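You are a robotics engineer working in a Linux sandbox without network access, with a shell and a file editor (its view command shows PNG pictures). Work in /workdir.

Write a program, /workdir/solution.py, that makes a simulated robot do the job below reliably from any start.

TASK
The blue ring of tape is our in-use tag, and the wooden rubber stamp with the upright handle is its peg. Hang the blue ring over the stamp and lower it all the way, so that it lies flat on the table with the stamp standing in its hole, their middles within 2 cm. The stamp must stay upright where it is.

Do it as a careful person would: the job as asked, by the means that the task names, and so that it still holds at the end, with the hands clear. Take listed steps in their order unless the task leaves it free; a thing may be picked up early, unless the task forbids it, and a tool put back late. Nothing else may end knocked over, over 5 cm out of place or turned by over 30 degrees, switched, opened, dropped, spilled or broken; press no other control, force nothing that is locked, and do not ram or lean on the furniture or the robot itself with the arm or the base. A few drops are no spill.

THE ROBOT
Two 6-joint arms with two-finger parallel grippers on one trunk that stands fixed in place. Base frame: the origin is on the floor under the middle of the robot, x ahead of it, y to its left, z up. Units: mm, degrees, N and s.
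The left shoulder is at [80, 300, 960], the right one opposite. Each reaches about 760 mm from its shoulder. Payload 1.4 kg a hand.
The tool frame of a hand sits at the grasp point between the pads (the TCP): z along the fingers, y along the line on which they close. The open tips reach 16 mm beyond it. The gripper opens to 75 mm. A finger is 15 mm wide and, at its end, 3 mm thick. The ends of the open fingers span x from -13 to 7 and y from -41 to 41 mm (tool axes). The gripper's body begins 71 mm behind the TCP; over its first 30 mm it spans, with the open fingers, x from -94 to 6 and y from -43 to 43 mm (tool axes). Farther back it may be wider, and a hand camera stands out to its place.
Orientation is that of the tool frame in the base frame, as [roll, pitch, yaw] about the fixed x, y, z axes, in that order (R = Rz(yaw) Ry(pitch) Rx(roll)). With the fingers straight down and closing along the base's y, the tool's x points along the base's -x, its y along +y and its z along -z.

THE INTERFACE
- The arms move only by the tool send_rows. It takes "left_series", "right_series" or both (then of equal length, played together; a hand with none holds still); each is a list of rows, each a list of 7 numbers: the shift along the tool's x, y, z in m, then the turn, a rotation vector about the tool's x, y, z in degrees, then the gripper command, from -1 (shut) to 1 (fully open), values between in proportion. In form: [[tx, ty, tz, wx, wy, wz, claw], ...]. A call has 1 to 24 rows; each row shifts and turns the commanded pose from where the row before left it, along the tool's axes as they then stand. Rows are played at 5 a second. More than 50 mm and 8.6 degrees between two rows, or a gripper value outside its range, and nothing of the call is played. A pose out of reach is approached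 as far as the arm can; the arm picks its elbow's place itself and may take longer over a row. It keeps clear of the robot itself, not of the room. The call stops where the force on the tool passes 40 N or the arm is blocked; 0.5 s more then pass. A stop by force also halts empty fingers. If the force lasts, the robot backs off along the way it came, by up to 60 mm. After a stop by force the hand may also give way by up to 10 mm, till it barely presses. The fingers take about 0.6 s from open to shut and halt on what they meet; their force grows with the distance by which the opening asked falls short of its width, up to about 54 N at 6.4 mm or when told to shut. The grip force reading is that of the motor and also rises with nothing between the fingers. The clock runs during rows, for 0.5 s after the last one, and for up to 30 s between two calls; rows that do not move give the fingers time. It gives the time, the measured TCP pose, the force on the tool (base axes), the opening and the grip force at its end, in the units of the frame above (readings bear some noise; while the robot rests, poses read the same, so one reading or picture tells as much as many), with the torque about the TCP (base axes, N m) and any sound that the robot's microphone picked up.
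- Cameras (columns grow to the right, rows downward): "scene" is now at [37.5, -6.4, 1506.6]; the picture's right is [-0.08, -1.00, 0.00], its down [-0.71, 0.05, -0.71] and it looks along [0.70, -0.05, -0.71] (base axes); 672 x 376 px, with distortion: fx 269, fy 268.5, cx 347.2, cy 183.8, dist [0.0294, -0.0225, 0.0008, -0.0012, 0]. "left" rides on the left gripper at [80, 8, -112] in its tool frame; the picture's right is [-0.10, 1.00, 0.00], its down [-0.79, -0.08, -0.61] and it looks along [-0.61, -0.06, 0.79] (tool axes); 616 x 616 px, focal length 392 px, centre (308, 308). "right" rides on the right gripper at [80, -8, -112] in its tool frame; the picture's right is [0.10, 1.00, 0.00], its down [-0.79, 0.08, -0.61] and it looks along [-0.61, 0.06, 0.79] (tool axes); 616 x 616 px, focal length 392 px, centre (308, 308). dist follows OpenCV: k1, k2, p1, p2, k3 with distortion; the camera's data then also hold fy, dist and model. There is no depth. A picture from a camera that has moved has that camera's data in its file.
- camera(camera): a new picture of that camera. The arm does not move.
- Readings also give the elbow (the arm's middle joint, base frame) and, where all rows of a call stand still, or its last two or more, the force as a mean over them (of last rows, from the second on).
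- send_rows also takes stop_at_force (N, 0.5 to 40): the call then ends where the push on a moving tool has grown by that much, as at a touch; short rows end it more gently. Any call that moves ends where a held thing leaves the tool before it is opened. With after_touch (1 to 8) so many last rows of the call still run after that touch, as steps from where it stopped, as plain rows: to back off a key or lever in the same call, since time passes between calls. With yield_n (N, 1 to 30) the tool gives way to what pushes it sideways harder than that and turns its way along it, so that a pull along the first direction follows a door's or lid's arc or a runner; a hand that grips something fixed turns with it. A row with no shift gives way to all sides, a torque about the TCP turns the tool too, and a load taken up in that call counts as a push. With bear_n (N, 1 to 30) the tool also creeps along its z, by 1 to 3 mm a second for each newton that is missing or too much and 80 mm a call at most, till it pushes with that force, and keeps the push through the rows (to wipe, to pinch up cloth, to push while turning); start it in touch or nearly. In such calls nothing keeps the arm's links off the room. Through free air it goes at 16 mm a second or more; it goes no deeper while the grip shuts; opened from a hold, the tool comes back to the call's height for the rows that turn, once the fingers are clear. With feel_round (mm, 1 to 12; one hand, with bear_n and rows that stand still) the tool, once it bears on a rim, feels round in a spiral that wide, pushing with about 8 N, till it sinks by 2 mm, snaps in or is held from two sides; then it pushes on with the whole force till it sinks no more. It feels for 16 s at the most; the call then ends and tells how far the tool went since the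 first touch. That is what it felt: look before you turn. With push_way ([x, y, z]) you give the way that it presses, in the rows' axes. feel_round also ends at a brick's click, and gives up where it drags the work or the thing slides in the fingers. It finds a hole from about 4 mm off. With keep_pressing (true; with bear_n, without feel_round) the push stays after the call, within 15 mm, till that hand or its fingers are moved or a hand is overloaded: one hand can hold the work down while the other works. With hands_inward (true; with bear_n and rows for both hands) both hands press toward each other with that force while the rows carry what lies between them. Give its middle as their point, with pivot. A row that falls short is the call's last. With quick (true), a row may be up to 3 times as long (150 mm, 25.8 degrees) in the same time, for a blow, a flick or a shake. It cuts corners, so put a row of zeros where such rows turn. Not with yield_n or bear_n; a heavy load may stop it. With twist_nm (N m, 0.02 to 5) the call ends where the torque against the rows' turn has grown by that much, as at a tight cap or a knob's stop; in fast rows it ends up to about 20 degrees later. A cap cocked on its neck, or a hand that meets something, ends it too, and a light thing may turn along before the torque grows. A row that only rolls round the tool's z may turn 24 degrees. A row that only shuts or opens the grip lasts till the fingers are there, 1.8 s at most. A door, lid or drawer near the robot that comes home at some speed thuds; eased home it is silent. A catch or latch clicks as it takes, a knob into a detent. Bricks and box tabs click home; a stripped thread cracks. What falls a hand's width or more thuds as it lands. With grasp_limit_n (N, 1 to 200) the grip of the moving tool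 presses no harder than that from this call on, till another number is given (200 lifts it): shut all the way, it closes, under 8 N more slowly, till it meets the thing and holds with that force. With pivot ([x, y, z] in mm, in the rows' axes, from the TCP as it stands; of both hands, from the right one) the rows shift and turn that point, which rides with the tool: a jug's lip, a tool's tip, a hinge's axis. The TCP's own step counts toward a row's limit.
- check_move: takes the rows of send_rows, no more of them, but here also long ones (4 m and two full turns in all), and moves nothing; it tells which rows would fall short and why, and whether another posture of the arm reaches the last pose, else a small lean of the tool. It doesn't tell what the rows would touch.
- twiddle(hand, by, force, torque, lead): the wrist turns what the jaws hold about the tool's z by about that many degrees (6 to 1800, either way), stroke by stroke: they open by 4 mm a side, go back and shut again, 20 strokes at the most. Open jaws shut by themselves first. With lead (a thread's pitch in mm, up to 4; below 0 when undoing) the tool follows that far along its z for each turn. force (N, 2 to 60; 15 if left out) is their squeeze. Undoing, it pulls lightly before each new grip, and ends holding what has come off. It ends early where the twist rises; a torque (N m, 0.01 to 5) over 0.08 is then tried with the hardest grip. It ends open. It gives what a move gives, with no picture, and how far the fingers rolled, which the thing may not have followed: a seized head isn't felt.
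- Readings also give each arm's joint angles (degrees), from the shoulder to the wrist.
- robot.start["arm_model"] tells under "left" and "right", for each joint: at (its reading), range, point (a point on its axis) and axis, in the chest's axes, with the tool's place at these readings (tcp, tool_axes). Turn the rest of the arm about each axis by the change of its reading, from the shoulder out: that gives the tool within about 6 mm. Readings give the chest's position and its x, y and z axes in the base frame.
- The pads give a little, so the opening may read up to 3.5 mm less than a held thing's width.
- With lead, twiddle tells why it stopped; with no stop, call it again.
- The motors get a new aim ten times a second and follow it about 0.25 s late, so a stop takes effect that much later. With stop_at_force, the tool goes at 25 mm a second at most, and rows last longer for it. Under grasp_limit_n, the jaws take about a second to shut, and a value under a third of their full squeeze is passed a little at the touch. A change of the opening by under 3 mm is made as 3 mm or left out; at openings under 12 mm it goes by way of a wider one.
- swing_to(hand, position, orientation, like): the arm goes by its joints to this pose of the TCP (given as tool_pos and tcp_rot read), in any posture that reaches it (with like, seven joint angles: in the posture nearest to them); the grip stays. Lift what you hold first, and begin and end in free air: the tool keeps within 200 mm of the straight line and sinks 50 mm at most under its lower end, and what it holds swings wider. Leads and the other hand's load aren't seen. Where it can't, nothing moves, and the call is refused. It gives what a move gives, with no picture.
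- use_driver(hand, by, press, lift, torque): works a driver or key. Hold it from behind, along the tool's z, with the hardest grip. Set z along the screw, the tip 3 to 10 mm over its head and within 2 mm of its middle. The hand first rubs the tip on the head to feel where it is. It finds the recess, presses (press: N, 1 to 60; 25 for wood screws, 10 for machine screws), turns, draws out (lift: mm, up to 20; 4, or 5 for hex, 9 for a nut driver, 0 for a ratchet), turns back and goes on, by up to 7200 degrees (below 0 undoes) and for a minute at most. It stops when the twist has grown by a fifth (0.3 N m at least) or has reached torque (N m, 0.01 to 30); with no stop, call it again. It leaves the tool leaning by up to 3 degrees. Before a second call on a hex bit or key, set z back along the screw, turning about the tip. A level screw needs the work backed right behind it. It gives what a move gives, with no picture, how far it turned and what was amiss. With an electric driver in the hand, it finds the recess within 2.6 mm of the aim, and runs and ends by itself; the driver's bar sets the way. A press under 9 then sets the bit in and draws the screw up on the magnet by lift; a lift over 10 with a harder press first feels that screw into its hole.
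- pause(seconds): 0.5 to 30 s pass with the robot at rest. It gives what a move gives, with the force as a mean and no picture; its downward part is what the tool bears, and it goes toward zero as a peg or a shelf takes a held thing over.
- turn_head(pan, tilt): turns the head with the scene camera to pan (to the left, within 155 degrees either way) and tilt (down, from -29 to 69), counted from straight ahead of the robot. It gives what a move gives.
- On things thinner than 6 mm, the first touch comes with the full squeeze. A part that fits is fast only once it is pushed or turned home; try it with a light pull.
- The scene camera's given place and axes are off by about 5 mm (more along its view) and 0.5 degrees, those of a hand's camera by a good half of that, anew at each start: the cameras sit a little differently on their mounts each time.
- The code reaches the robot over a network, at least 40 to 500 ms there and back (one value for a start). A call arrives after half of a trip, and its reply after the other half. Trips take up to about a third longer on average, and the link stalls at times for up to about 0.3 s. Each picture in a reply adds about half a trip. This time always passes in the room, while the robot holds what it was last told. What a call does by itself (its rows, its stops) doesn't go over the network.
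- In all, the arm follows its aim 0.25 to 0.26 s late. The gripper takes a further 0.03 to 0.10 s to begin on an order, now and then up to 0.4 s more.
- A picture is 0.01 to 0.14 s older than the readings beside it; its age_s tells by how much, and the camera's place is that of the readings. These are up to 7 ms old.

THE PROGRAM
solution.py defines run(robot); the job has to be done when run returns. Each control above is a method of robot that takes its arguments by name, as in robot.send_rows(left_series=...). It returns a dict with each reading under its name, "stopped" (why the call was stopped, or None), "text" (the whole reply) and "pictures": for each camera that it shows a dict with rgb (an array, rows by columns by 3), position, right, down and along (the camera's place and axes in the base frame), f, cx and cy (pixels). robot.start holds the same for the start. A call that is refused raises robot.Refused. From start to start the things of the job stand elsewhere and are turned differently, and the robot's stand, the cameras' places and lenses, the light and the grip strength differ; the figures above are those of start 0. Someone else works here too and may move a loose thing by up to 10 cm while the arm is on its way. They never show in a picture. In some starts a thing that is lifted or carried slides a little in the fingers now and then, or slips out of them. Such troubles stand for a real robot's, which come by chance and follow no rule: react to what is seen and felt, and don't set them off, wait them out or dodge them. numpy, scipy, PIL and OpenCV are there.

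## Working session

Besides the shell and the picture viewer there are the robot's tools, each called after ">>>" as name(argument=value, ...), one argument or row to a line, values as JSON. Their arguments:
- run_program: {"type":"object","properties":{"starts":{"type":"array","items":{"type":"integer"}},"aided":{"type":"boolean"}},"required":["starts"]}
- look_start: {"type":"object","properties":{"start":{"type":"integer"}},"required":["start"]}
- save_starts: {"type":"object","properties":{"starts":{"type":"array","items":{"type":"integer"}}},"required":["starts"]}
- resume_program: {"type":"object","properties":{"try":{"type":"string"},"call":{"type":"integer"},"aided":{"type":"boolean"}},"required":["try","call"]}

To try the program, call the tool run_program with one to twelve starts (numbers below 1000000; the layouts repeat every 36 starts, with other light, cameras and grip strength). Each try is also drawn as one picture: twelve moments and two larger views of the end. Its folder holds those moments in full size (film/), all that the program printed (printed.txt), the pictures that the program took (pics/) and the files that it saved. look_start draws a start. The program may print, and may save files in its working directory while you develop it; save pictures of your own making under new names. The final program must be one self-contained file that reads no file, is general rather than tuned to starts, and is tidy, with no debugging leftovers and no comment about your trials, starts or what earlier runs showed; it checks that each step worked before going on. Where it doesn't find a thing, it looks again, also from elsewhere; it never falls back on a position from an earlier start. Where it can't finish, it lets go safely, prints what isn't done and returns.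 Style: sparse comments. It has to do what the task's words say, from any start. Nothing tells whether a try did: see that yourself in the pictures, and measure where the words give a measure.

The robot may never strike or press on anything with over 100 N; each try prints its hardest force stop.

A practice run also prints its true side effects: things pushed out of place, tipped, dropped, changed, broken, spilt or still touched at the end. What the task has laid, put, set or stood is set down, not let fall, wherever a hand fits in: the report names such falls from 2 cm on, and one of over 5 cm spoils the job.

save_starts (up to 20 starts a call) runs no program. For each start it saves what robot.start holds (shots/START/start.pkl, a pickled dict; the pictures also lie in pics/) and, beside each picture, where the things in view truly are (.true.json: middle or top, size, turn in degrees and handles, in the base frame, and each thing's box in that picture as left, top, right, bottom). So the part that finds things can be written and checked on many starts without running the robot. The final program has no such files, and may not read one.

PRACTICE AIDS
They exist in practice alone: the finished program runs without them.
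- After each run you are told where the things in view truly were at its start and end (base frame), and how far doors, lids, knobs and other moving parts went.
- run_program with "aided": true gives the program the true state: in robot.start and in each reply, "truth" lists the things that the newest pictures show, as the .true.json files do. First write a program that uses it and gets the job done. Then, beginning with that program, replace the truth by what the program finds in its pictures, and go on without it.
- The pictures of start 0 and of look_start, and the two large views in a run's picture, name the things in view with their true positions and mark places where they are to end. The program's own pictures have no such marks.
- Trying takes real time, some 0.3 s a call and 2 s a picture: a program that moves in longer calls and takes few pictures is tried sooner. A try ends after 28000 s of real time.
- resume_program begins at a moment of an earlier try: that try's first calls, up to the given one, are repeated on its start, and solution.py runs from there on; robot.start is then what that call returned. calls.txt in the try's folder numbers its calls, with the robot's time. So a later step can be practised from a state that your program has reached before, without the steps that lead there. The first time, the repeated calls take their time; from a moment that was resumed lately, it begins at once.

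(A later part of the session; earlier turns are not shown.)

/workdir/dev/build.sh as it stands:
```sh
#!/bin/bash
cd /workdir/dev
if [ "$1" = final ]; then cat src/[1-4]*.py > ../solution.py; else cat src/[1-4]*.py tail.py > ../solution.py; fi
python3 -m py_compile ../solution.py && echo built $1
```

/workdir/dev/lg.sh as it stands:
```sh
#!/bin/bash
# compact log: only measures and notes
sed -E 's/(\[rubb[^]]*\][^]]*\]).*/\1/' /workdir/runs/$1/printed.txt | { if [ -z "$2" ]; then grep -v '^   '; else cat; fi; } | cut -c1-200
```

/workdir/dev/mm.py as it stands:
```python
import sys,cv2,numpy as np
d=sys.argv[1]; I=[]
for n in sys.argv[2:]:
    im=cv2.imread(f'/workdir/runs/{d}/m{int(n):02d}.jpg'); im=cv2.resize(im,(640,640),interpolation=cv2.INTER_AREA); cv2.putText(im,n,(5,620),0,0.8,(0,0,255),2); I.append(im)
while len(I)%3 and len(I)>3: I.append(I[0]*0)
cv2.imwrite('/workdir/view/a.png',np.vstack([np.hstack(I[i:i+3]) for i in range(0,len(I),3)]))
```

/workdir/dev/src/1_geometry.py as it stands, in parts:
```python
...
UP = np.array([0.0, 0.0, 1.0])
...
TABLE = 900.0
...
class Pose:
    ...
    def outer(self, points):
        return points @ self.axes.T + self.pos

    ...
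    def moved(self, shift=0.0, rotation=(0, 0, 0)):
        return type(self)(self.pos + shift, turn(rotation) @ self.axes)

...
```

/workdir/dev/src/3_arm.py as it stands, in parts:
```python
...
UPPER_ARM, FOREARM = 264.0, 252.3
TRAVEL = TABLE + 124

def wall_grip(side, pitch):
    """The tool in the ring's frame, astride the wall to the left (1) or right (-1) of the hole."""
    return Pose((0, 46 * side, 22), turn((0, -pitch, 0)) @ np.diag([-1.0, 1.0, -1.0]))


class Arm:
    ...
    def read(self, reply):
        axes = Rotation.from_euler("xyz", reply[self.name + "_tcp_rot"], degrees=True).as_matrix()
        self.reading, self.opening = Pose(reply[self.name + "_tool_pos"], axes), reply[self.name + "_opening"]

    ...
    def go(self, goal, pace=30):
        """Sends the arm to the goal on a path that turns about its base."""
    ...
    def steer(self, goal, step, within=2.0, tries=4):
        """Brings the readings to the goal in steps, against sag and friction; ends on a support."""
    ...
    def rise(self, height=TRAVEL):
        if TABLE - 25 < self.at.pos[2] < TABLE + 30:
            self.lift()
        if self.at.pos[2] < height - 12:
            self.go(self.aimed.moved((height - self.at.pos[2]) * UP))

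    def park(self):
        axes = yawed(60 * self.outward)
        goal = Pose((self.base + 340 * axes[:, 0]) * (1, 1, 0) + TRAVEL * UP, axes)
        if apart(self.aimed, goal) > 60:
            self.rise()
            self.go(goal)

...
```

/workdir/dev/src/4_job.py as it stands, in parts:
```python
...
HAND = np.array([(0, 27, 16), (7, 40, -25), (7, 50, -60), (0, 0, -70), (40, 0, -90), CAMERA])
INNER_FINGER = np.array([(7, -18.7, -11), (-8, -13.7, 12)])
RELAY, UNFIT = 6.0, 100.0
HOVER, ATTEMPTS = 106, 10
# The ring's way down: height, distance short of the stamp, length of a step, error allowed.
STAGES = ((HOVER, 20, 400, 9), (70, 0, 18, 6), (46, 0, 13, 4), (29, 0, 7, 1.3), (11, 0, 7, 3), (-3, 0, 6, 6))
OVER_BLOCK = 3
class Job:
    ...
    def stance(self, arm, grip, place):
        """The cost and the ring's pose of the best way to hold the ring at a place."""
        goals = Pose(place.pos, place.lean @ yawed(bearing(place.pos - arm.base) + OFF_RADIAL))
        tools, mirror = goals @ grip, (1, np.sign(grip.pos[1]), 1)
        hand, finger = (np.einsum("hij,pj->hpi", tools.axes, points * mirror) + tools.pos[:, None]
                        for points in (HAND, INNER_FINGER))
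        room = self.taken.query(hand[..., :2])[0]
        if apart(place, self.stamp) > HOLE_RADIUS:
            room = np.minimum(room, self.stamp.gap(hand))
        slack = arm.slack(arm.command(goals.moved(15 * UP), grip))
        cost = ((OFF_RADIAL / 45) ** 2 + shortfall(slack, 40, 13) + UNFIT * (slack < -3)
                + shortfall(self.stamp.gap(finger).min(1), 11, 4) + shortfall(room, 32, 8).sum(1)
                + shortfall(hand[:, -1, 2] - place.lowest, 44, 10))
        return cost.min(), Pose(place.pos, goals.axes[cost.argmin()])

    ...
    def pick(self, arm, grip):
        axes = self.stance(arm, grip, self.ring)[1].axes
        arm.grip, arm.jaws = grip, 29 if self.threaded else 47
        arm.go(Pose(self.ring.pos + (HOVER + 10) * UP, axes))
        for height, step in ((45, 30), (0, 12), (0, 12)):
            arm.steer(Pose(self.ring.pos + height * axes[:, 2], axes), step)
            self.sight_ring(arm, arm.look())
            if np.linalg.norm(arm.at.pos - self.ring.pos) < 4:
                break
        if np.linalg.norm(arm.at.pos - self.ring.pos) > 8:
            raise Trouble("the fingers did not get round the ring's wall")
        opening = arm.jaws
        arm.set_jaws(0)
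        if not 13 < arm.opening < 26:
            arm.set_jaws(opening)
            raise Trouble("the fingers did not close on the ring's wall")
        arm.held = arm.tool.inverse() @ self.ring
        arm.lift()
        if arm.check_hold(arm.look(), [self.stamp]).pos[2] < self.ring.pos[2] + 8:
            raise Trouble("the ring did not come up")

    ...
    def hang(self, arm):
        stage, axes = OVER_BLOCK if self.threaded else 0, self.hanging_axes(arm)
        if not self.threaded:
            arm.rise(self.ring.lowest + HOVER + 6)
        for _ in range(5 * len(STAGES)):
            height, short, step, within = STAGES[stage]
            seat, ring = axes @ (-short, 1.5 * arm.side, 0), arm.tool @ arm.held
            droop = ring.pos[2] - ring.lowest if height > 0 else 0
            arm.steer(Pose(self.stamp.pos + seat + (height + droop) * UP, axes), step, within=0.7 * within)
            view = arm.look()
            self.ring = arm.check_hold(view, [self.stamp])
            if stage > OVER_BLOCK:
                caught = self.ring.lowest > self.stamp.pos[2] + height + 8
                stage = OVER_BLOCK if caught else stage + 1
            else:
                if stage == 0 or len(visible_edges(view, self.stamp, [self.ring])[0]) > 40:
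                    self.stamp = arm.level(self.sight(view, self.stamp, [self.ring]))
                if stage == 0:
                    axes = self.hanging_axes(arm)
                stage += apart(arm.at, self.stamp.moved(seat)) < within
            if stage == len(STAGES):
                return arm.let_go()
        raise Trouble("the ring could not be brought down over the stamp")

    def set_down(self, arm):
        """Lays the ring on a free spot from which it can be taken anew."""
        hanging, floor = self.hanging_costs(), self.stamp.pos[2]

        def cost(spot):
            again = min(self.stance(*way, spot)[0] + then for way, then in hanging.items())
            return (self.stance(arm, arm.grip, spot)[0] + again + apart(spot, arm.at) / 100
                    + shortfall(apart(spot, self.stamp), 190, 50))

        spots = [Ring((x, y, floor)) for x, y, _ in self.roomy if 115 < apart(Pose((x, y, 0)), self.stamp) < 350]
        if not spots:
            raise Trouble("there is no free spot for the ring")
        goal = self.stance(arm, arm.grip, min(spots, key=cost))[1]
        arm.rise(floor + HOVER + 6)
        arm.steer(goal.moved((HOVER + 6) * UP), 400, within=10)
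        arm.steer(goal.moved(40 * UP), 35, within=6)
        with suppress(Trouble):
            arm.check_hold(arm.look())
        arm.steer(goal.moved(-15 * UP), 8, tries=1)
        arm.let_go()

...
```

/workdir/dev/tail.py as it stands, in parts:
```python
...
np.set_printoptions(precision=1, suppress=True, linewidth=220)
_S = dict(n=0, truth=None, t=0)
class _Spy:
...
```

```bash
cd /workdir/dev; python3 - <<'EOF'
p='/workdir/dev/src/4_job.py'; s=open(p).read()
s=s.replace("INNER_FINGER = np.array([(7, -18.7, -11), (-8, -13.7, 12)])","INNER_FINGER = np.linspace((-13, 27.3, 0), (14, 32.3, 0), 7)")
s=s.replace('''        tools, mirror = goals @ grip, (1, np.sign(grip.pos[1]), 1)
        hand, finger = (np.einsum("hij,pj->hpi", tools.axes, points * mirror) + tools.pos[:, None]
                        for points in (HAND, INNER_FINGER))
''','''        mirror = (1, np.sign(grip.pos[1]), 1)
        hand, finger = (np.einsum("hij,pj->hpi", goals.axes, points) + place.pos
                        for points in (grip.outer(HAND * mirror), INNER_FINGER * mirror + grip.pos * (1, 0, 0)))
''')
s=s.replace("((HOVER, 20, 400, 9),","((HOVER, 20, 40, 9),")
s=s.replace("        arm.go(Pose(self.ring.pos + (HOVER + 10) * UP, axes))\n","        arm.carry(Pose(self.ring.pos + HOVER * UP, axes))\n")
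s=s.replace("            arm.rise(self.ring.lowest + HOVER + 6)\n","            arm.carry(Pose(self.stamp.pos, axes) @ Pose((-STAGES[0][1], 0, HOVER)))\n")
s=s.replace('''        arm.rise(floor + HOVER + 6)
        arm.steer(goal.moved((HOVER + 6) * UP), 400, within=10)
''','''        arm.carry(goal.moved(HOVER * UP))
''')
s=s.replace("goal.moved(-15 * UP), 8","goal.moved(-8 * UP), 8")
open(p,'w').write(s)
p='/workdir/dev/src/3_arm.py'; s=open(p).read()
s=s.replace("TRAVEL = TABLE + 124","TRAVEL, SAG = TABLE + 128, 12.0")
s=s.replace('''    def park(self):''','''    def carry(self, goal):
        self.rise(goal.pos[2])
        self.go(goal.moved(SAG * UP))

    def park(self):''')
open(p,'w').write(s)
EOF
./build.sh; python3 t_plan.py | awk '{print}' | cut -c1-150 | sed -n '1,36p' | grep -v "c  0\.[0-9] best"; for s in 7 25 32; do echo == $s; ./lg.sh 011_start$s | sed -E 's/\[mask.*//' | cut -c1-130; done
```

```text
built
 6 r s-1 th48 d156 pick h   5 sl  39 c 0.7 lean  3 | place h  14 sl   2 c 22.6 best  1.6 gap38.2 lean 6 6 2 120/r508/e0 120/r548/e0 RELAY
 7 r s-1 th45 d122 pick h  23 sl  57 c 0.0 lean  0 | place h  12 sl   5 c 20.5 best  1.5 gap38.6 lean 6 6 2 120/r467/e0 120/r532/e0 RELAY
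 9 r s+1 th48 d127 pick h  37 sl 102 c 0.6 lean  0 | place h  68 sl  32 c  2.1 best  1.0 gap49.7 lean 1 0 0 120/r441/e0 120/r509/e0 
11 r s-1 th45 d198 pick h  13 sl  63 c 0.0 lean  0 | place h   9 sl  -5 c125.2 best  4.8 gap39.9 lean 8 8 4 120/r460/e0 120/r543/e0 RELAY
16 l s-1 th45 d213 pick h -54 sl  41 c 0.2 lean  3 | place h -69 sl  57 c  1.3 best  1.3 gap50.3 lean 0 0 0 120/r493/e0 120/r452/e0 
17 r s+1 th48 d138 pick h  16 sl  76 c 0.5 lean  0 | place h  64 sl  37 c  2.3 best  2.3 gap47.0 lean 0 0 0 120/r464/e0 120/r499/e0 
18 r s+1 th45 d131 pick h  31 sl 241 c 0.2 lean  0 | place h  67 sl 182 c  1.0 best  0.3 gap48.8 lean 0 0 0 120/r270/e0 120/r327/e0 
21 l s-1 th45 d133 pick h  18 sl 175 c 0.0 lean  0 | place h -26 sl 168 c  1.8 best  1.8 gap51.2 lean 0 0 0 120/r336/e0 120/r303/e0 
23 r s+1 th48 d148 pick h  23 sl  47 c 0.4 lean  2 | place h  66 sl  22 c  4.2 best  1.1 gap48.5 lean 2 2 0 120/r490/e0 120/r524/e0 
25 r s+1 th48 d123 pick h  19 sl  90 c 0.4 lean  0 | place h  63 sl  18 c  6.1 best  4.8 gap46.3 lean 4 2 0 120/r444/e0 120/r524/e0 
28 r s+1 th45 d210 pick h  13 sl 143 c 0.0 lean  0 | place h  66 sl  38 c  1.2 best  0.9 gap48.5 lean 0 0 0 120/r373/e0 120/r492/e0 
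30 l s-1 th45 d138 pick h -37 sl 111 c 0.0 lean  0 | place h -67 sl  94 c  1.1 best  1.1 gap49.1 lean 0 0 0 120/r408/e0 120/r420/e0 
32 l s-1 th48 d202 pick h -50 sl  37 c 0.9 lean  3 | place h -66 sl  36 c  2.4 best  2.4 gap48.6 lean 1 0 0 120/r510/e0 120/r484/e0 
35 l s-1 th45 d140 pick h -40 sl  54 c 0.0 lean  1 | place h -72 sl  52 c  1.0 best  1.0 gap51.7 lean 0 0 0 120/r470/e0 120/r466/e0 
== 7
>> survey 0
<< survey [588.  -68.8 900. ] [596.2  50.7 900. ] -100 
>> plan 14.2
<< plan right [ 0. 46. 22.] [  0. -48.   0.] 
>> examine 14.2
 M1 blue ring  [606.4 -65.8 920.8] d[18.4  2.9 20.8] tilt [-3.8 -1.8] h-1 q0.98/325 0.2s 
 M2 stamp  [606.8  54.5 912.4] d[0.9 4.9 1.6] tilt [ 0.1 -0.1] h-91 q0.98/253 0.8s 
<< examine done False apart 124.6 dz -1.6
>> plan 28.4
<< plan right [ 0. 46. 22.] [  0. -48.   0.] 
>> pick 28.4
 M3 blue ring  [598.1 -73.1 914.3] d[ 0.4 -3.2  3.5] tilt [-0.7  1. ] h-1 q0.99/246 0.0s 
 M4 blue ring  [596.  -71.4 912.2] d[-1.3  0.6 -1.1] tilt [0.1 0.1] h-1 q1.00/153 0.0s 
 M5 blue ring  [596.2 -74.7 941.3] d[-1.  -3.3  0.9] tilt [-0.4  0.4] h-1 q0.98/123 0.0s 
<< pick right grip [ 3.3 46.3 20.6] [  0.5 -47.9  -0.2] skew [-0.7  3.9  0.9]
>> hang 46.7
Setback: the ring slipped out of the fingers.
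>> survey 48.5
<< survey [571.6 -40.1 900. ] [606.8  54.5 900. ] -91 
>> plan 56.9
<< plan left [  0. -46.  22.] [  0. -45.   0.] 
>> examine 56.9
 M6 blue ring  [585.8 -47.5 899. ] d[14.2 -7.5 -1. ] tilt [1.8 3. ] h0 q0.99/325 0.0s 
 M7 stamp  [615.7  53.5 898.4] d[-9.9 -1.2 -0.5] tilt [ 0.2 -0.2] h-87 q0.97/247 0.7s 
<< examine done False apart 96.7 dz 0.5
>> plan 71.3
<< plan left [  0. -46.  22.] [  0. -48.   0.] 
>> pick 71.3
 M8 blue ring  [585.7 -43.1 902.1] d[-4.7 -3.2  3.2] tilt [-0.   0.2] h-0 q0.99/278 0.0s 
 M9 blue ring  [584.7 -43.8 902.7] d[-0.9 -1.   0.5] tilt [0.  0.1] h0 q0.98/155 0.0s 
 M10 blue ring  [589.2 -49.3 933.6] d[ 4.2 -5.   0.8] tilt [-0.7  1. ] h0 q0.98/225 0.0s 
<< pick left grip [ -6.  -44.4  23. ] [  0.2 -47.4  -0.1] skew [-2.6  0.4  2.6]
>> hang 89.1
 M11 blue ring  [ 605.4   70.4 1015. ] d[-0.3 -0.2  0. ] tilt [-0.6  0.3] h-64 q0.99/221 0.0s 
 M12 stamp  [610.4  51.8 901.3] d[-5.3 -1.7  2.9] tilt [-0.5  0.1] h-88 q0.91/153 0.1s 
 M13 blue ring  [607.5  52.1 968.9] d[ 0.2 -0.9 -0.1] tilt [ 0.3 -0. ] h-64 q0.99/222 0.0s 
 M14 stamp  [608.2  48.5 901.9] d[-1.1 -3.5  1. ] tilt [0.1 0.2] h-88 q0.98/162 0.0s 
 M15 blue ring  [607.1  50.  948.2] d[ 0.2  0.9 -0.3] tilt [-0.3  0.1] h-64 q0.96/195 0.0s 
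 M16 stamp  [608.3  49.1 902. ] d[ 0.   0.3 -0. ] tilt [0.1 0. ] h-88 q0.94/157 0.0s 
 M17 blue ring  [607.   48.1 932.3] d[-0.3  0.3  0.4] tilt [-0.3  0.1] h-65 q0.96/189 0.0s 
 M18 stamp  [608.2  49.4 901.4] d[-0.2  0.3 -0.6] tilt [-0.   0.1] h-88 q0.94/100 0.0s 
 M19 blue ring  [607.3  48.4 911.9] d[-0.  -0.4 -0.1] tilt [0.1 0.1] h-64 q0.97/205 0.0s 
 M20 blue ring  [610.8  46.6 902.7] d[ 0.4 -0.1  0. ] tilt [-1.1  0.5] h-64 q0.99/203 0.0s 
>> let_go 112.5
<< hang skews [array([-2.4,  0.9,  2.4]), array([-0.7,  3.9,  0.9])]
>> examine 119.1
 M21 blue ring  [615.   49.6 897.4] d[ 4.2  3.  -5.4] tilt [ 0.8 -0.4] h-64 q0.98/304 0.0s 
 M22 stamp  [615.9  53.7 898.9] d[ 1.5  2.3 -0.2] tilt [-0.3  0.1] h-88 q0.98/151 0.6s 
<< examine done True apart 5.3 dz 0.4
Done: the blue ring lies flat round the stamp.
== 25
>> survey 0
<< survey [ 592.3 -109.6  900. ] [627.7   5.8 900. ] -80 
>> plan 14.1
<< plan right [ 0. 46. 22.] [  0. -48.   0.] 
>> examine 14.1
 M1 blue ring  [ 596.1 -119.1  897.7] d[ 3.8 -9.5 -2.3] tilt [-0.4  1.3] h-0 q0.98/324 0.0s 
 M2 stamp  [630.9   2.6 898.6] d[0.5 2.9 0.9] tilt [-0.1 -0.1] h-89 q0.96/247 0.8s 
<< examine done False apart 123.6 dz -0.9
>> plan 29.0
<< plan right [ 0. 46. 22.] [  0. -48.   0.] 
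>> pick 29.0
 M3 blue ring  [ 597.8 -120.2  899.2] d[ 2.7 -4.5  1.5] tilt [-0.1 -0. ] h0 q0.98/247 0.0s 
 M4 blue ring  [ 597.2 -119.9  898.6] d[-0.4  0.3 -0.6] tilt [0.1 0. ] h0 q0.96/149 0.0s 
 M5 blue ring  [ 596.8 -120.6  932.4] d[-0.7 -0.3  0.3] tilt [-0.3  0. ] h-0 q0.78/124 0.8s 
<< pick right grip [ 1.2 45.4 20.2] [  0.2 -48.   -0.1] skew [-1. -0.  1.]
>> hang 51.2
 M6 blue ring  [ 621.9  -19.7 1003.6] d[-0.1  0.1 -2.4] tilt [-2.2 -1.8] h63 q0.95/125 0.8s 
 M7 stamp  [633.1   2.4 900.4] d[ 2.2 -0.1  1.8] tilt [-0.3 -0.4] h-88 q0.90/144 0.0s 
 M8 blue ring  [631.5   1.7 976.1] d[0.1 0.1 1.8] tilt [-2.5 -1.4] h63 q0.98/124 0.0s 
 M9 stamp  [633.3   1.8 899.8] d[ 0.9  0.2 -0.3] tilt [0.  0.1] h-89 q0.96/136 0.0s 
 M10 blue ring  [630.9   2.1 952. ] d[-0.  -0.1  0.2] tilt [-0.3 -0.3] h63 q0.98/124 0.0s 
 M11 stamp  [632.9   1.9 900.3] d[-0.4  0.   0.6] tilt [-0.1 -0.1] h-88 q0.92/165 0.0s 
 M12 blue ring  [631.8   2.6 930. ] d[-0.2 -0.3 -0.6] tilt [ 0. -0.] h63 q0.94/108 0.0s 
 M13 stamp  [633.4   1.8 901.1] d[ 0.5 -0.1  0.7] tilt [0.1 0.1] h-89 q0.99/99 0.0s 
 M14 blue ring  [631.8   2.3 914.3] d[ 0.3 -0.2  0.9] tilt [-0.1 -0. ] h63 q0.93/114 0.0s 
 M15 blue ring  [635.7   4.6 902.1] d[-0.3  0.7 -0.3] tilt [-1.1 -0.6] h63 q0.98/115 0.0s 
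>> let_go 85.3
<< hang skews [array([0., 0., 0.]), array([-1. ,  0.4,  1. ])]
>> examine 94.9
 M16 blue ring  [631.8   5.1 898.6] d[-3.9  0.4 -3.4] tilt [ 0.3 -0.1] h63 q0.97/305 0.0s 
 M17 stamp  [631.3   2.  898.9] d[ 1.  -0.  -0.4] tilt [-0.1 -0.1] h-89 q0.98/149 0.6s 
<< examine done True apart 3.1 dz 0.2
Done: the blue ring lies flat round the stamp.
== 32
>> survey 0
<< survey [580.2 -67.3 900. ] [644.1 126.7 900. ] -80 
>> plan 13.1
<< plan left [  0. -46.  22.] [  0. -48.   0.] 
>> examine 13.1
 M1 blue ring  [582.5 -75.6 916.9] d[ 2.3 -8.3 16.9] tilt [-2.1  2.3] h-1 q1.00/324 0.2s 
 M2 stamp  [642.7 129.1 909.5] d[ 1.4  5.4 -0.8] tilt [ 0.1 -0.3] h-89 q0.92/252 0.8s 
<< examine done False apart 209.7 dz 0.8
>> plan 27.9
<< plan left [  0. -46.  22.] [  0. -48.   0.] 
>> pick 27.9
 M3 blue ring  [575.4 -72.5 914.1] d[-2.  -2.4  3.9] tilt [-0.6 -0.3] h-1 q0.99/254 0.0s 
 M4 blue ring  [573.7 -74.3 915. ] d[-1.1 -1.4  1.3] tilt [-0.1  0. ] h-1 q0.99/153 0.0s 
 M5 blue ring  [576.3 -77.6 946.6] d[ 4.  -3.9  1.6] tilt [-0.6  0. ] h-1 q0.99/131 0.0s 
<< pick left grip [ -5.4 -44.9  20.5] [ -0.2 -47.7   0.1] skew [-0.   3.3 -0.1]
>> hang 49.9
 M6 blue ring  [ 628.4  146.3 1023.1] d[-0.2  0.8 -1.1] tilt [-0.2  0.4] h-61 q0.97/135 0.0s 
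 M7 stamp  [643.6 131.  908.3] d[ 0.9  1.9 -1.1] tilt [-0.9 -2.6] h-90 q0.95/149 0.0s 
 M8 blue ring  [640.1 123.9 979.7] d[-0.1 -0.3  0.2] tilt [-0.1 -0.2] h-62 q0.98/132 0.0s 
 M9 stamp  [640.8 121.2 907.8] d[-0.6 -3.6  0.2] tilt [-0.1  0.2] h-90 q0.99/157 0.0s 
 M10 blue ring  [640.1 121.2 952.2] d[-0.1  0.  -0.5] tilt [ 0.2 -0.4] h-62 q0.97/115 0.0s 
 M11 stamp  [640.6 121.4 908.7] d[-0.1 -0.2  1. ] tilt [-0.1  0. ] h-90 q0.97/150 0.0s 
 M12 blue ring  [638.  120.2 933.8] d[-0.4 -2.   0.1] tilt [0.5 0.4] h-61 q0.98/116 0.0s 
 M13 stamp  [640.5 121.9 908.2] d[ 0.   0.5 -0.5] tilt [-0.  -0.3] h-89 q0.95/78 0.0s 
 M14 blue ring  [639.2 122.7 937.4] d[ 0.5  2.2 -0. ] tilt [-0.1  0.1] h-62 q0.99/115 0.0s 
 M15 stamp  [640.9 123.3 907.7] d[ 0.5  1.7 -0.3] tilt [0.  0.1] h-90 q0.94/98 0.0s 
 M16 blue ring  [639.  123.1 915.4] d[-0.  -0.1 -0.1] tilt [ 0.  -0.2] h-62 q0.94/122 0.0s 
 M17 blue ring  [641.9 122.9 908.1] d[0.3 0.1 0.4] tilt [-0.6  0.1] h-62 q0.99/123 0.0s 
>> let_go 80.5
<< hang skews [array([ 1.4,  1.5, -1.7]), array([0., 0., 0.])]
>> examine 87.1
 M18 blue ring  [644.8 118.9 912. ] d[ 3.  -4.   3.9] tilt [-0.5  2.7] h-62 q1.00/298 0.0s 
 M19 stamp  [643.3 128.6 909.4] d[ 0.6  3.  -0.1] tilt [-0.1  0.2] h-89 q0.96/157 0.6s 
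<< examine done True apart 3.4 dz -0.2
Done: the blue ring lies flat round the stamp.
```

```bash
cd /workdir/dev; sed -i 's/return Pose((0, 46 \* side, 22)/return Pose((-5, 46.5 * side, 21.5)/' src/3_arm.py
python3 - <<'EOF'
p='/workdir/dev/tail.py'; s=open(p).read()
s=s.replace("_S = dict(","import builtins\n_log = open('log.txt', 'w', buffering=1)\ndef print(*a):\n    builtins.print(*a, file=_log)\n    if str(a[0])[:4] in ('Setb', 'Done', 'Not '): builtins.print(round(_S['t']), *a)\n_S = dict(")
open(p,'w').write(s)
EOF
sed -i 's/printed.txt/log.txt/' lg.sh; ./build.sh; python3 t_plan.py | cut -c1-150 | grep -v "c  0\.[0-9] best"
```

```text
built
 6 r s+1 th48 d156 pick h  30 sl  42 c 0.6 lean  2 | place h  59 sl   6 c 10.3 best  0.9 gap46.2 lean 5 5 2 120/r508/e0 120/r548/e0 RELAY
 7 r s+1 th48 d122 pick h  38 sl  83 c 0.6 lean  0 | place h  57 sl  21 c  5.1 best  0.9 gap45.3 lean 2 2 0 120/r467/e0 120/r532/e0 
 9 r s+1 th48 d127 pick h  32 sl 105 c 0.6 lean  0 | place h  63 sl  40 c  1.2 best  0.8 gap49.1 lean 0 0 0 120/r441/e0 120/r509/e0 
11 r s+1 th51 d198 pick h  13 sl  92 c 2.0 lean  0 | place h  59 sl  20 c  6.6 best  3.4 gap46.9 lean 2 2 0 120/r460/e0 120/r543/e0 
16 l s-1 th45 d213 pick h -49 sl  44 c 0.1 lean  2 | place h -64 sl  68 c  1.0 best  1.0 gap49.7 lean 0 0 0 120/r493/e0 120/r452/e0 
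17 r s+1 th45 d138 pick h  16 sl  68 c 0.0 lean  0 | place h  59 sl  35 c  1.8 best  1.5 gap46.0 lean 1 0 0 120/r464/e0 120/r499/e0 
21 l s-1 th45 d133 pick h  18 sl 179 c 0.0 lean  0 | place h -21 sl 180 c  1.5 best  1.5 gap50.6 lean 0 0 0 120/r336/e0 120/r303/e0 
23 r s+1 th48 d148 pick h  23 sl  52 c 0.5 lean  1 | place h  61 sl  29 c  2.6 best  0.9 gap47.8 lean 1 0 0 120/r490/e0 120/r524/e0 
25 r s+1 th48 d123 pick h  19 sl  95 c 0.5 lean  0 | place h  58 sl  26 c  3.7 best  3.5 gap45.6 lean 2 1 0 120/r444/e0 120/r524/e0 
32 l s-1 th48 d202 pick h -50 sl  42 c 0.6 lean  2 | place h -61 sl  48 c  1.7 best  1.6 gap48.0 lean 0 0 0 120/r510/e0 120/r484/e0 
```

>>> run_program(
  starts=[38,39,40,41,44,45,46,47,48,49,50,53],
  aided=true,
)

```text
start 38: the program ran to its end; ended at 85 s after 67 calls; force stops 0; side effects: none; picture: runs/012_start38/film.png
truly, at the start (base frame, mm): masking tape middle [510.0, -158.0, 912.0], turned 75.0 degrees; work table top [770.0, 350.0, 900.0], turned -90.0 degrees; rubber stamp middle [422.0, 22.0, 939.0], turned -90.0 degrees; masking tape middle [550.0, 260.0, 912.0], turned -90.0 degrees
truly, at the end (base frame, mm): masking tape middle [423.0, 25.0, 912.0], turned 123.0 degrees; work table top [770.0, 350.0, 900.0], turned -90.0 degrees; rubber stamp middle [422.0, 22.0, 939.0], turned -90.0 degrees
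85 Done: the blue ring lies flat round the stamp.

start 39: the program ran to its end; ended at 85 s after 60 calls; force stops 0; side effects: none; picture: runs/012_start39/film.png
truly, at the start (base frame, mm): masking tape middle [489.0, -107.0, 912.0], turned -93.0 degrees; work table top [820.0, 250.0, 900.0], turned -90.0 degrees; rubber stamp middle [469.0, 95.0, 939.0], turned -90.0 degrees; masking tape middle [600.0, 160.0, 912.0], turned -90.0 degrees
truly, at the end (base frame, mm): masking tape middle [471.0, 95.0, 912.0], turned -49.0 degrees; work table top [820.0, 250.0, 900.0], turned -90.0 degrees; rubber stamp middle [469.0, 95.0, 939.0], turned -90.0 degrees
85 Done: the blue ring lies flat round the stamp.

start 40: the program ran to its end; ended at 93 s after 65 calls; force stops 0; side effects: none; picture: runs/012_start40/film.png
truly, at the start (base frame, mm): masking tape middle [605.0, -122.0, 912.0], turned 62.0 degrees; work table top [820.0, 300.0, 900.0], turned -90.0 degrees; rubber stamp middle [466.0, 27.0, 939.0], turned -90.0 degrees; masking tape middle [600.0, 210.0, 912.0], turned -90.0 degrees
truly, at the end (base frame, mm): masking tape middle [465.0, 29.0, 912.0], turned 106.0 degrees; work table top [820.0, 300.0, 900.0], turned -90.0 degrees; rubber stamp middle [466.0, 27.0, 939.0], turned -90.0 degrees
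93 Done: the blue ring lies flat round the stamp.

start 41: the program ran to its end; ended at 79 s after 64 calls; force stops 0; side effects: none; picture: runs/012_start41/film.png
truly, at the start (base frame, mm): masking tape middle [543.0, -193.0, 912.0], turned -27.0 degrees; work table top [820.0, 300.0, 900.0], turned -90.0 degrees; rubber stamp middle [539.0, -46.0, 939.0], turned -90.0 degrees; masking tape middle [600.0, 210.0, 912.0], turned -90.0 degrees
truly, at the end (base frame, mm): masking tape middle [541.0, -47.0, 912.0], turned 23.0 degrees; work table top [820.0, 300.0, 900.0], turned -90.0 degrees; rubber stamp middle [539.0, -46.0, 939.0], turned -90.0 degrees
79 Done: the blue ring lies flat round the stamp.

start 44: the program ran to its end; ended at 85 s after 70 calls; force stops 0; side effects: none; picture: runs/012_start44/film.png
truly, at the start (base frame, mm): masking tape middle [655.0, -156.0, 912.0], turned 129.0 degrees; work table top [870.0, 300.0, 900.0], turned -90.0 degrees; rubber stamp middle [526.0, 45.0, 939.0], turned -90.0 degrees; masking tape middle [650.0, 210.0, 912.0], turned -90.0 degrees
truly, at the end (base frame, mm): masking tape middle [525.0, 45.0, 912.0], turned 164.0 degrees; work table top [870.0, 300.0, 900.0], turned -90.0 degrees; rubber stamp middle [526.0, 45.0, 939.0], turned -90.0 degrees
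85 Done: the blue ring lies flat round the stamp.

start 45: the program ran to its end; ended at 90 s after 71 calls; force stops 0; side effects: none; picture: runs/012_start45/film.png
truly, at the start (base frame, mm): masking tape middle [579.0, -86.0, 912.0], turned 130.0 degrees; work table top [870.0, 300.0, 900.0], turned -90.0 degrees; rubber stamp middle [589.0, 41.0, 939.0], turned -90.0 degrees; masking tape middle [650.0, 210.0, 912.0], turned -90.0 degrees
truly, at the end (base frame, mm): masking tape middle [589.0, 44.0, 912.0], turned 154.0 degrees; work table top [870.0, 300.0, 900.0], turned -90.0 degrees; rubber stamp middle [589.0, 41.0, 939.0], turned -90.0 degrees
90 Done: the blue ring lies flat round the stamp.

start 46: the program ran to its end; ended at 85 s after 69 calls; force stops 0; side effects: none; picture: runs/012_start46/film.png
truly, at the start (base frame, mm): masking tape middle [604.0, -150.0, 912.0], turned -168.0 degrees; work table top [820.0, 300.0, 900.0], turned -90.0 degrees; rubber stamp middle [537.0, 11.0, 939.0], turned -90.0 degrees; masking tape middle [600.0, 210.0, 912.0], turned -90.0 degrees
truly, at the end (base frame, mm): masking tape middle [536.0, 14.0, 912.0], turned -118.0 degrees; work table top [820.0, 300.0, 900.0], turned -90.0 degrees; rubber stamp middle [537.0, 11.0, 939.0], turned -90.0 degrees
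85 Done: the blue ring lies flat round the stamp.

start 47: the program ran to its end; ended at 226 s after 146 calls; force stops 0; side effects: none; picture: runs/012_start47/film.png
truly, at the start (base frame, mm): masking tape middle [626.0, -174.0, 912.0], turned -45.0 degrees; work table top [870.0, 300.0, 900.0], turned -90.0 degrees; rubber stamp middle [638.0, 24.0, 939.0], turned -90.0 degrees; masking tape middle [650.0, 210.0, 912.0], turned -90.0 degrees
truly, at the end (base frame, mm): masking tape middle [639.0, 22.0, 912.0], turned -47.0 degrees; work table top [870.0, 300.0, 900.0], turned -90.0 degrees; rubber stamp middle [638.0, 24.0, 939.0], turned -90.0 degrees
47 Setback: the ring slipped out of the fingers.
226 Done: the blue ring lies flat round the stamp.

start 48: the program ran to its end; ended at 86 s after 71 calls; force stops 0; side effects: none; picture: runs/012_start48/film.png
truly, at the start (base frame, mm): masking tape middle [575.0, -117.0, 912.0], turned -80.0 degrees; work table top [820.0, 300.0, 900.0], turned -90.0 degrees; rubber stamp middle [551.0, 56.0, 939.0], turned -90.0 degrees; masking tape middle [600.0, 210.0, 912.0], turned -90.0 degrees
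truly, at the end (base frame, mm): masking tape middle [554.0, 58.0, 912.0], turned -38.0 degrees; work table top [820.0, 300.0, 900.0], turned -90.0 degrees; rubber stamp middle [551.0, 56.0, 939.0], turned -90.0 degrees
86 Done: the blue ring lies flat round the stamp.

start 49: the program ran to its end; ended at 79 s after 67 calls; force stops 0; side effects: none; picture: runs/012_start49/film.png
truly, at the start (base frame, mm): masking tape middle [658.0, -206.0, 912.0], turned 173.0 degrees; work table top [870.0, 250.0, 900.0], turned -90.0 degrees; rubber stamp middle [572.0, -32.0, 939.0], turned -90.0 degrees; masking tape middle [650.0, 160.0, 912.0], turned -90.0 degrees
truly, at the end (base frame, mm): masking tape middle [573.0, -31.0, 912.0], turned -138.0 degrees; work table top [870.0, 250.0, 900.0], turned -90.0 degrees; rubber stamp middle [572.0, -32.0, 939.0], turned -90.0 degrees
79 Done: the blue ring lies flat round the stamp.

start 50: the program ran to its end; ended at 104 s after 68 calls; force stops 0; side effects: none; picture: runs/012_start50/film.png
truly, at the start (base frame, mm): masking tape middle [624.0, -150.0, 912.0], turned 83.0 degrees; work table top [820.0, 350.0, 900.0], turned -90.0 degrees; rubber stamp middle [493.0, 104.0, 939.0], turned -90.0 degrees; masking tape middle [600.0, 260.0, 912.0], turned -90.0 degrees
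truly, at the end (base frame, mm): masking tape middle [492.0, 105.0, 912.0], turned 132.0 degrees; work table top [820.0, 350.0, 900.0], turned -90.0 degrees; rubber stamp middle [493.0, 104.0, 939.0], turned -90.0 degrees
104 Done: the blue ring lies flat round the stamp.

start 53: the program ran to its end; ended at 81 s after 70 calls; force stops 0; side effects: none; picture: runs/012_start53/film.png
truly, at the start (base frame, mm): masking tape middle [634.0, -189.0, 912.0], turned -74.0 degrees; work table top [870.0, 300.0, 900.0], turned -90.0 degrees; rubber stamp middle [627.0, -51.0, 939.0], turned -90.0 degrees; masking tape middle [650.0, 210.0, 912.0], turned -90.0 degrees
truly, at the end (base frame, mm): masking tape middle [627.0, -48.0, 912.0], turned -37.0 degrees; work table top [870.0, 300.0, 900.0], turned -90.0 degrees; rubber stamp middle [627.0, -51.0, 939.0], turned -90.0 degrees
81 Done: the blue ring lies flat round the stamp.
```

```bash
cd /workdir/dev; cat > stats.py <<'EOF'
import sys,re,glob,numpy as np
for d in sorted(glob.glob(f'/workdir/runs/{sys.argv[1]}_*')):
    L=open(d+'/log.txt').read().splitlines(); qs={'b':[], 's':[]}; none=0; slides=[]; phase=''; F=0; low=[]; prev=''; sv=[]; skew=''
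    for l in L:
        if l.startswith('>>'): phase=l.split()[1]
        m=re.match(r' M(\d+) (\w)\D*?(NONE)? \[([^\]]*)\] d\[([^\]]*)\] tilt \[([^\]]*)\] h\S+ q([\d.]+)/(\d+)',l)
        if m:
            if m[3]: none+=1; continue
            qs[m[2]].append((float(m[7]),int(m[1]))); dd=np.array(m[5].split(),float)
            if m[2]=='b' and phase in('hang','set_down') and np.linalg.norm(dd)>2.2: slides.append(f"M{m[1]}:{np.linalg.norm(dd):.0f}")
        m=re.search(r'F \[(.*?)\]',l)
        if m: F=max(F,np.linalg.norm(eval(m[1])))
        if l.startswith('<< pick'): sv.append(re.sub(r'\s+',' ',l[8:]))
    print(d[-12:].strip('s/'),'qring',min(qs['b']),'qstamp',min(qs['s']),'n',len(qs['b'])+len(qs['s']),'none',none,'F',round(F),slides,*sv[-1:])
EOF
python3 stats.py 012; ./lg.sh 012_start47 | sed -E 's/\[rubb.*//' | cut -c1-150
```

```text
012_start38 qring (0.82, 14) qstamp (0.92, 9) n 19 none 0 F 8 [] right grip [-2.9 48.8 21.5] [ 0. -44.9 -0. ] skew [-1.2 1.8 1.2]
012_start39 qring (0.92, 14) qstamp (0.91, 7) n 17 none 0 F 13 [] right grip [-3.9 46.3 22.4] [ 0.2 -45.5 -0.1] skew [-0.6 2.2 0.6]
012_start40 qring (0.91, 13) qstamp (0.93, 8) n 18 none 0 F 12 [] right grip [-2.6 45.7 22.1] [ 0.9 -45. -0.4] skew [ 1. 5. -1.]
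012_start41 qring (0.91, 12) qstamp (0.93, 11) n 19 none 0 F 10 [] right grip [-8.1 47.3 20.8] [ 0.1 -44.8 -0. ] skew [ 1. 3.8 -1. ]
012_start44 qring (0.92, 10) qstamp (0.92, 7) n 17 none 0 F 15 ['M6:3'] right grip [-6.6 44.4 18.9] [ 0.2 -41.2 -0.1] skew [-1.9 -0. 1.9]
012_start45 qring (0.88, 10) qstamp (0.91, 7) n 17 none 0 F 18 [] right grip [-2.5 44.2 21.5] [ 0.1 -48. -0. ] skew [ 0.5 -1.2 -0.5]
012_start46 qring (0.91, 12) qstamp (0.94, 7) n 17 none 0 F 17 [] right grip [-6.7 46.3 20. ] [ 0. -44.8 -0. ] skew [ 1.8 -2.4 -1.8]
012_start47 qring (0.94, 29) qstamp (0.92, 26) n 30 none 0 F 16 [] left grip [ -2.6 -46.6 24.1] [ 0. -45.1 -0. ] skew [-0.6 4.1 0.6]
012_start48 qring (0.88, 10) qstamp (0.82, 7) n 17 none 0 F 11 [] right grip [-1.5 42.3 19.7] [ -0.4 -45. 0.2] skew [-1.3 -1.6 1.3]
012_start49 qring (0.96, 16) qstamp (0.94, 7) n 17 none 0 F 16 [] right grip [-1.2 45.9 22.7] [ 0.5 -45.2 -0.2] skew [-0.6 -0.8 0.7]
012_start50 qring (0.88, 12) qstamp (0.92, 17) n 17 none 0 F 17 [] right grip [-8.9 46.7 25. ] [ 0.7 -42.7 -0.3] skew [ 2.1 -0.4 -2.2]
012_start53 qring (0.6, 6) qstamp (0.79, 9) n 21 none 0 F 14 ['M6:7', 'M8:8', 'M10:4', 'M12:4'] right grip [-4. 46.2 18.7] [ 0. -48. -0.] skew [ 0.9 -0.6 -0.9]
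>> survey 0
<< survey [ 615.4 -165.2  900. ] [630.1  32.4 900. ] -80 [mask [626.0, -174.0, 912.0] t0] 
>> plan 13.3
<< plan right [ -5.  -46.5  21.5] [  0. -45.   0.] relay
>> examine 13.3
 M1 blue ring  [ 618.4 -174.8  880.1] d[  3.   -9.7 -19.9] tilt [ 3.9 -1.2] h-1 q0.99/325 0.2s [mask [626.0, -174.0, 912.0] t0] 
 M2 stamp  [642.2  18.3 889.5] d[-2.2 -1.1  0.8] tilt [ 0.2 -0.2] h-91 q0.97/248 0.7s [mask [626.0, -174.0, 912.0] t0] 
<< examine done False apart 196.9 dz -0.8
>> plan 26.7
<< plan right [ -5.  -46.5  21.5] [  0. -45.   0.] relay
>> pick 26.7
 M3 blue ring  [ 630.6 -174.2  891.4] d[0.9 4.  2.7] tilt [ 0.  -0.3] h-1 q0.97/275 0.0s [mask [626.0, -174.0, 912.0] t0] 
 M4 blue ring  [ 630.2 -172.4  890.8] d[-0.4  2.1 -0.3] tilt [0.1 0. ] h-1 q0.98/234 0.0s [mask [626.0, -174.0, 912.0] t0] 
Setback: the ring slipped out of the fingers.
>> survey 46.6
<< survey [ 614.1 -167.9  900. ] [630.1  32.4 900. ] -80 [mask [624.0, -176.0, 912.0] t0] 
>> plan 59.5
<< plan right [ -5.  -46.5  21.5] [  0. -45.   0.] relay
>> examine 59.5
 M5 blue ring  [ 627.8 -181.1  889.4] d[ 13.7 -13.2 -10.6] tilt [-0.   0.3] h-4 q0.98/325 0.2s [mask [624.0, -176.0, 912.0] t0] 
 M6 stamp  [642.3  17.2 889.9] d[-1.5 -2.8  0.4] tilt [ 0. -0.] h-92 q0.95/249 0.7s [mask [624.0, -176.0, 912.0] t0] 
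<< examine done False apart 198.0 dz -0.4
>> plan 73.0
<< plan right [ -5.  -46.5  21.5] [  0. -45.   0.] relay
>> pick 73.0
 M7 blue ring  [ 628.6 -175.2  891.8] d[0.9 5.  2.3] tilt [-0.1 -0.3] h-4 q0.97/279 0.0s [mask [624.0, -176.0, 912.0] t0] 
 M8 blue ring  [ 628.4 -174.8  890.3] d[-0.1  0.8 -1.2] tilt [0.1 0. ] h-4 q0.98/242 0.0s [mask [624.0, -176.0, 912.0] t0] 
 M9 blue ring  [ 628.5 -174.8  890.6] d[0.  0.  0.2] tilt [0.  0.1] h-4 q0.98/235 0.0s [mask [624.0, -176.0, 912.0] t0] 
 M10 blue ring  [ 626.9 -173.9  915.1] d[-1.3  0.4  0.7] tilt [0.4 0.3] h-4 q0.97/218 0.0s [mask [623.0, -175.0, 936.0] t1] 
<< pick right grip [ -2.6 -46.8  18.1] [  0.2 -44.7  -0.1] skew [ 1.6 -3.6 -1.6]
>> set_down 95.9
 M11 blue ring  [ 525.6 -125.6  931.9] d[-0.3  0.1 -1.4] tilt [-0.7 -0. ] h20 q0.95/224 0.0s [mask [522.0, -126.0, 954.0] t1] 
>> let_go 117.7
>> survey 124.6
<< survey [ 512.1 -115.6  900. ] [630.1  32.4 900. ] -80 [mask [521.0, -123.0, 912.0] t0] 
>> plan 133.7
<< plan left [ -5.  -46.5  21.5] [  0. -48.   0.] 
>> examine 133.7
 M12 blue ring  [ 524.7 -135.6  924.1] d[ 12.6 -20.   24.1] tilt [-2.6  2.8] h-2 q1.00/325 0.2s [mask [521.0, -123.0, 912.0] t0] 
 M13 stamp  [638.   24.7 912.7] d[ 1.3  5.8 -1.4] tilt [ 0.  -0.2] h-89 q0.98/253 0.7s [mask [521.0, -123.0, 912.0] t0] 
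<< examine done False apart 194.6 dz 1.4
>> plan 148.7
<< plan left [ -5.  -46.5  21.5] [  0. -48.   0.] 
>> pick 148.7
 M14 blue ring  [ 514.9 -131.4  920.2] d[-3.8 -2.3  6.1] tilt [0.1 0.5] h-2 q1.00/287 0.1s [mask [521.0, -123.0, 912.0] t0] 
 M15 blue ring  [ 515.  -131.5  920.1] d[-0.  -0.7 -0.5] tilt [0. 0.] h-2 q0.99/165 0.0s [mask [521.0, -123.0, 912.0] t0] 
 M16 blue ring  [ 513.9 -127.7  946.7] d[-0.9  2.3 -0.7] tilt [-1.8  2.1] h-1 q0.98/217 0.8s [mask [520.0, -120.0, 939.0] t3] 
<< pick left grip [ -2.6 -46.6  24.1] [  0.  -45.1  -0. ] skew [-0.6  4.1  0.6]
>> hang 167.6
 M17 blue ring  [ 624.6   39.3 1020.8] d[0.8 0.6 0.1] tilt [-2.4  1.1] h-56 q0.99/216 0.0s [mask [622.0, 42.0, 1016.0] t4] 
 M18 stamp  [643.2  25.8 917.1] d[5.2 1.1 4.3] tilt [-1.4 -2.3] h-89 q0.98/135 0.1s [mask [622.0, 42.0, 1016.0] t4] 
 M19 blue ring  [639.3  19.8 985. ] d[-0.1  0.  -1.1] tilt [-3.1  1.7] h-61 q0.99/216 0.0s [mask [638.0, 27.0, 981.0] t3] 
 M20 stamp  [639.4  16.6 916.3] d[-0.8 -4.1  1. ] tilt [-0.4 -0.1] h-89 q0.98/149 0.1s [mask [638.0, 27.0, 981.0] t3] 
 M21 blue ring  [635.6  15.2 961.8] d[ 0.2 -0.5  0.8] tilt [-0.9  0.4] h-61 q0.97/194 0.0s [mask [635.0, 23.0, 959.0] t1] 
 M22 stamp  [638.2  15.8 915.6] d[-0.5 -0.5 -0.4] tilt [-0.1  0. ] h-89 q0.97/139 0.0s [mask [635.0, 23.0, 959.0] t1] 
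 M23 blue ring  [636.6  15.4 951.8] d[ 0.2  0.2 -0.1] tilt [-0.2  0.3] h-61 q0.98/180 0.0s [mask [636.0, 22.0, 949.0] t1] 
 M24 stamp  [638.8  17.5 915.1] d[ 0.7  1.7 -0.4] tilt [ 0.1 -0.1] h-89 q0.97/120 0.0s [mask [636.0, 22.0, 949.0] t1] 
 M25 blue ring  [638.2  16.6 946.5] d[-0.   0.1  0.3] tilt [-0.5 -0.1] h-61 q0.97/182 0.0s [mask [637.0, 22.0, 944.0] t1] 
 M26 stamp  [639.   17.8 915. ] d[ 0.1  0.4 -0. ] tilt [-0.  0.] h-89 q0.92/102 0.0s [mask [637.0, 22.0, 944.0] t1] 
 M27 blue ring  [637.5  17.1 925.9] d[-0.2 -0.  -0.1] tilt [-0.1 -0.2] h-61 q0.97/197 0.0s [mask [637.0, 22.0, 923.0] t0] 
 M28 blue ring  [639.1  16.2 915.7] d[ 0.2  0.  -0.5] tilt [-0.6  0.2] h-61 q0.99/195 0.0s [mask [639.0, 22.0, 913.0] t1] 
>> let_go 204.6
<< hang skews [array([ 1.3,  3. , -1.6]), array([ 1.6, -3.6, -1.6])]
>> examine 211.5
 M29 blue ring  [637.1  14.1 915.6] d[-2.  -2.1 -0.2] tilt [0.3 2.3] h-61 q0.94/306 0.0s [mask [639.0, 22.0, 912.0] t0] 
 M30 stamp  [638.5  24.3 913.5] d[ 0.7  3.4 -0.6] tilt [0.  0.2] h-89 q0.95/153 0.6s [mask [639.0, 22.0, 912.0] t0] 
<< examine done True apart 5.0 dz 0.7
Done: the blue ring lies flat round the stamp.
```

```bash
cd /workdir/dev; ./lg.sh 012_start53 | sed -E 's/\[rubb.*//' | cut -c1-150; python3 mm.py 012_start53 5 6 8 10 12 14
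```

```text
>> survey 0
<< survey [ 635.  -194.5  900. ] [626.7 -55.3 900. ] -100 [mask [634.0, -189.0, 912.0] t0] 
>> plan 12.3
<< plan right [-5.  46.5 21.5] [  0. -45.   0.] 
>> examine 12.3
 M1 blue ring  [ 636.  -185.   895.2] d[ 1.   9.5 -4.8] tilt [ 0.8 -1. ] h-0 q0.98/325 0.0s [mask [634.0, -189.0, 912.0] t0] 
 M2 stamp  [630.9 -50.  897.1] d[ 0.9 -1.5  0.6] tilt [ 0.1 -0.2] h-90 q0.98/249 0.7s [mask [634.0, -189.0, 912.0] t0] 
<< examine done False apart 137.9 dz -0.6
>> plan 23.4
<< plan right [-5.  46.5 21.5] [  0. -48.   0.] 
>> pick 23.4
 M3 blue ring  [ 638.8 -191.4  897.9] d[ 0.6 -3.7  1.5] tilt [-0.  -0.2] h0 q0.99/254 0.0s [mask [634.0, -189.0, 912.0] t0] 
 M4 blue ring  [ 638.2 -191.5  897.7] d[-0.6  0.1 -0.3] tilt [-0.  0.] h-0 q0.97/157 0.0s [mask [634.0, -189.0, 912.0] t0] 
 M5 blue ring  [ 637.4 -191.   928.3] d[-1.3  0.4  0.2] tilt [-0.  0.] h-0 q0.96/128 0.0s [mask [633.0, -189.0, 942.0] t0] 
<< pick right grip [-4.  46.2 18.7] [  0. -48.  -0.] skew [ 0.9 -0.6 -0.9]
>> hang 38.0
 M6 blue ring  [616.7 -74.  998.9] d[-2.1 -6.3  1. ] tilt [-0.2 -0.1] h59 q0.60/124 0.7s [mask [617.0, -68.0, 1010.0] t1] 
 M7 stamp  [630.  -47.3 900.4] d[-0.8  2.7  3.4] tilt [ 0.  -0.9] h-90 q0.95/164 0.0s [mask [617.0, -68.0, 1010.0] t1] 
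 M8 blue ring  [ 621.7  -55.9 1010.4] d[ 2.3  7.7 -1.2] tilt [-3.  -2.9] h66 q0.93/211 0.7s [mask [617.0, -55.0, 1022.0] t4] 
 M9 stamp  [631.5 -51.8 900.3] d[ 1.4 -2.7 -0.2] tilt [-0.1 -0.5] h-90 q0.79/134 0.1s [mask [617.0, -55.0, 1022.0] t4] 
 M10 blue ring  [ 620.9  -66.2 1009.4] d[2.2 0.7 3.1] tilt [-2.8 -3.1] h59 q0.90/213 0.0s [mask [616.0, -66.0, 1021.0] t4] 
 M11 stamp  [631.8 -51.8 901.1] d[0.5 1.1 0.8] tilt [-0.   0.1] h-90 q0.97/146 0.0s [mask [616.0, -66.0, 1021.0] t4] 
 M12 blue ring  [627.5 -49.3 973.7] d[-1.4  0.7 -3.9] tilt [-1.2 -0.9] h56 q0.90/211 0.8s [mask [624.0, -50.0, 986.0] t2] 
 M13 stamp  [630.1 -50.5 900.2] d[-1.7  0.9 -0.8] tilt [0.2 0.2] h-90 q0.99/158 0.0s [mask [624.0, -50.0, 986.0] t2] 
 M14 blue ring  [629.  -50.  945.1] d[0.1 0.1 0.2] tilt [0.2 0. ] h53 q0.93/188 0.0s [mask [626.0, -51.0, 956.0] t0] 
 M15 stamp  [630.5 -49.8 901.2] d[0.1 0.4 0.9] tilt [-0.1  0. ] h-89 q0.98/133 0.0s [mask [626.0, -51.0, 956.0] t0] 
 M16 blue ring  [628.8 -48.6 930. ] d[-0.2  0.   0.1] tilt [0.3 0.1] h54 q0.92/181 0.0s [mask [626.0, -50.0, 941.0] t0] 
 M17 stamp  [630.3 -49.7 901.3] d[-0.1  0.1  0.1] tilt [-0.  -0.1] h-90 q0.96/77 0.0s [mask [626.0, -50.0, 941.0] t0] 
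 M18 blue ring  [628.9 -48.7 913.1] d[-0.  -0.4  0.2] tilt [-0.2  0.1] h54 q0.94/189 0.0s [mask [626.0, -49.0, 925.0] t0] 
 M19 blue ring  [629.8 -48.7 902.8] d[-0.2  0.3 -0.2] tilt [-0.2 -0. ] h53 q0.96/194 0.0s [mask [626.0, -48.0, 915.0] t0] 
>> let_go 62.2
<< hang skews [array([0., 0., 0.]), array([ 1.3,  0.3, -1.3])]
>> examine 69.5
 M20 blue ring  [630.5 -52.5 896.5] d[ 0.8 -3.8 -6.3] tilt [0.5 0.7] h53 q0.96/306 0.0s [mask [627.0, -48.0, 912.0] t0] 
 M21 stamp  [632.3 -53.4 897.5] d[-0.1 -1.7  0.8] tilt [-0.1 -0. ] h-90 q0.97/156 0.7s [mask [627.0, -48.0, 912.0] t0] 
<< examine done True apart 2.7 dz 0.5
Done: the blue ring lies flat round the stamp.
```

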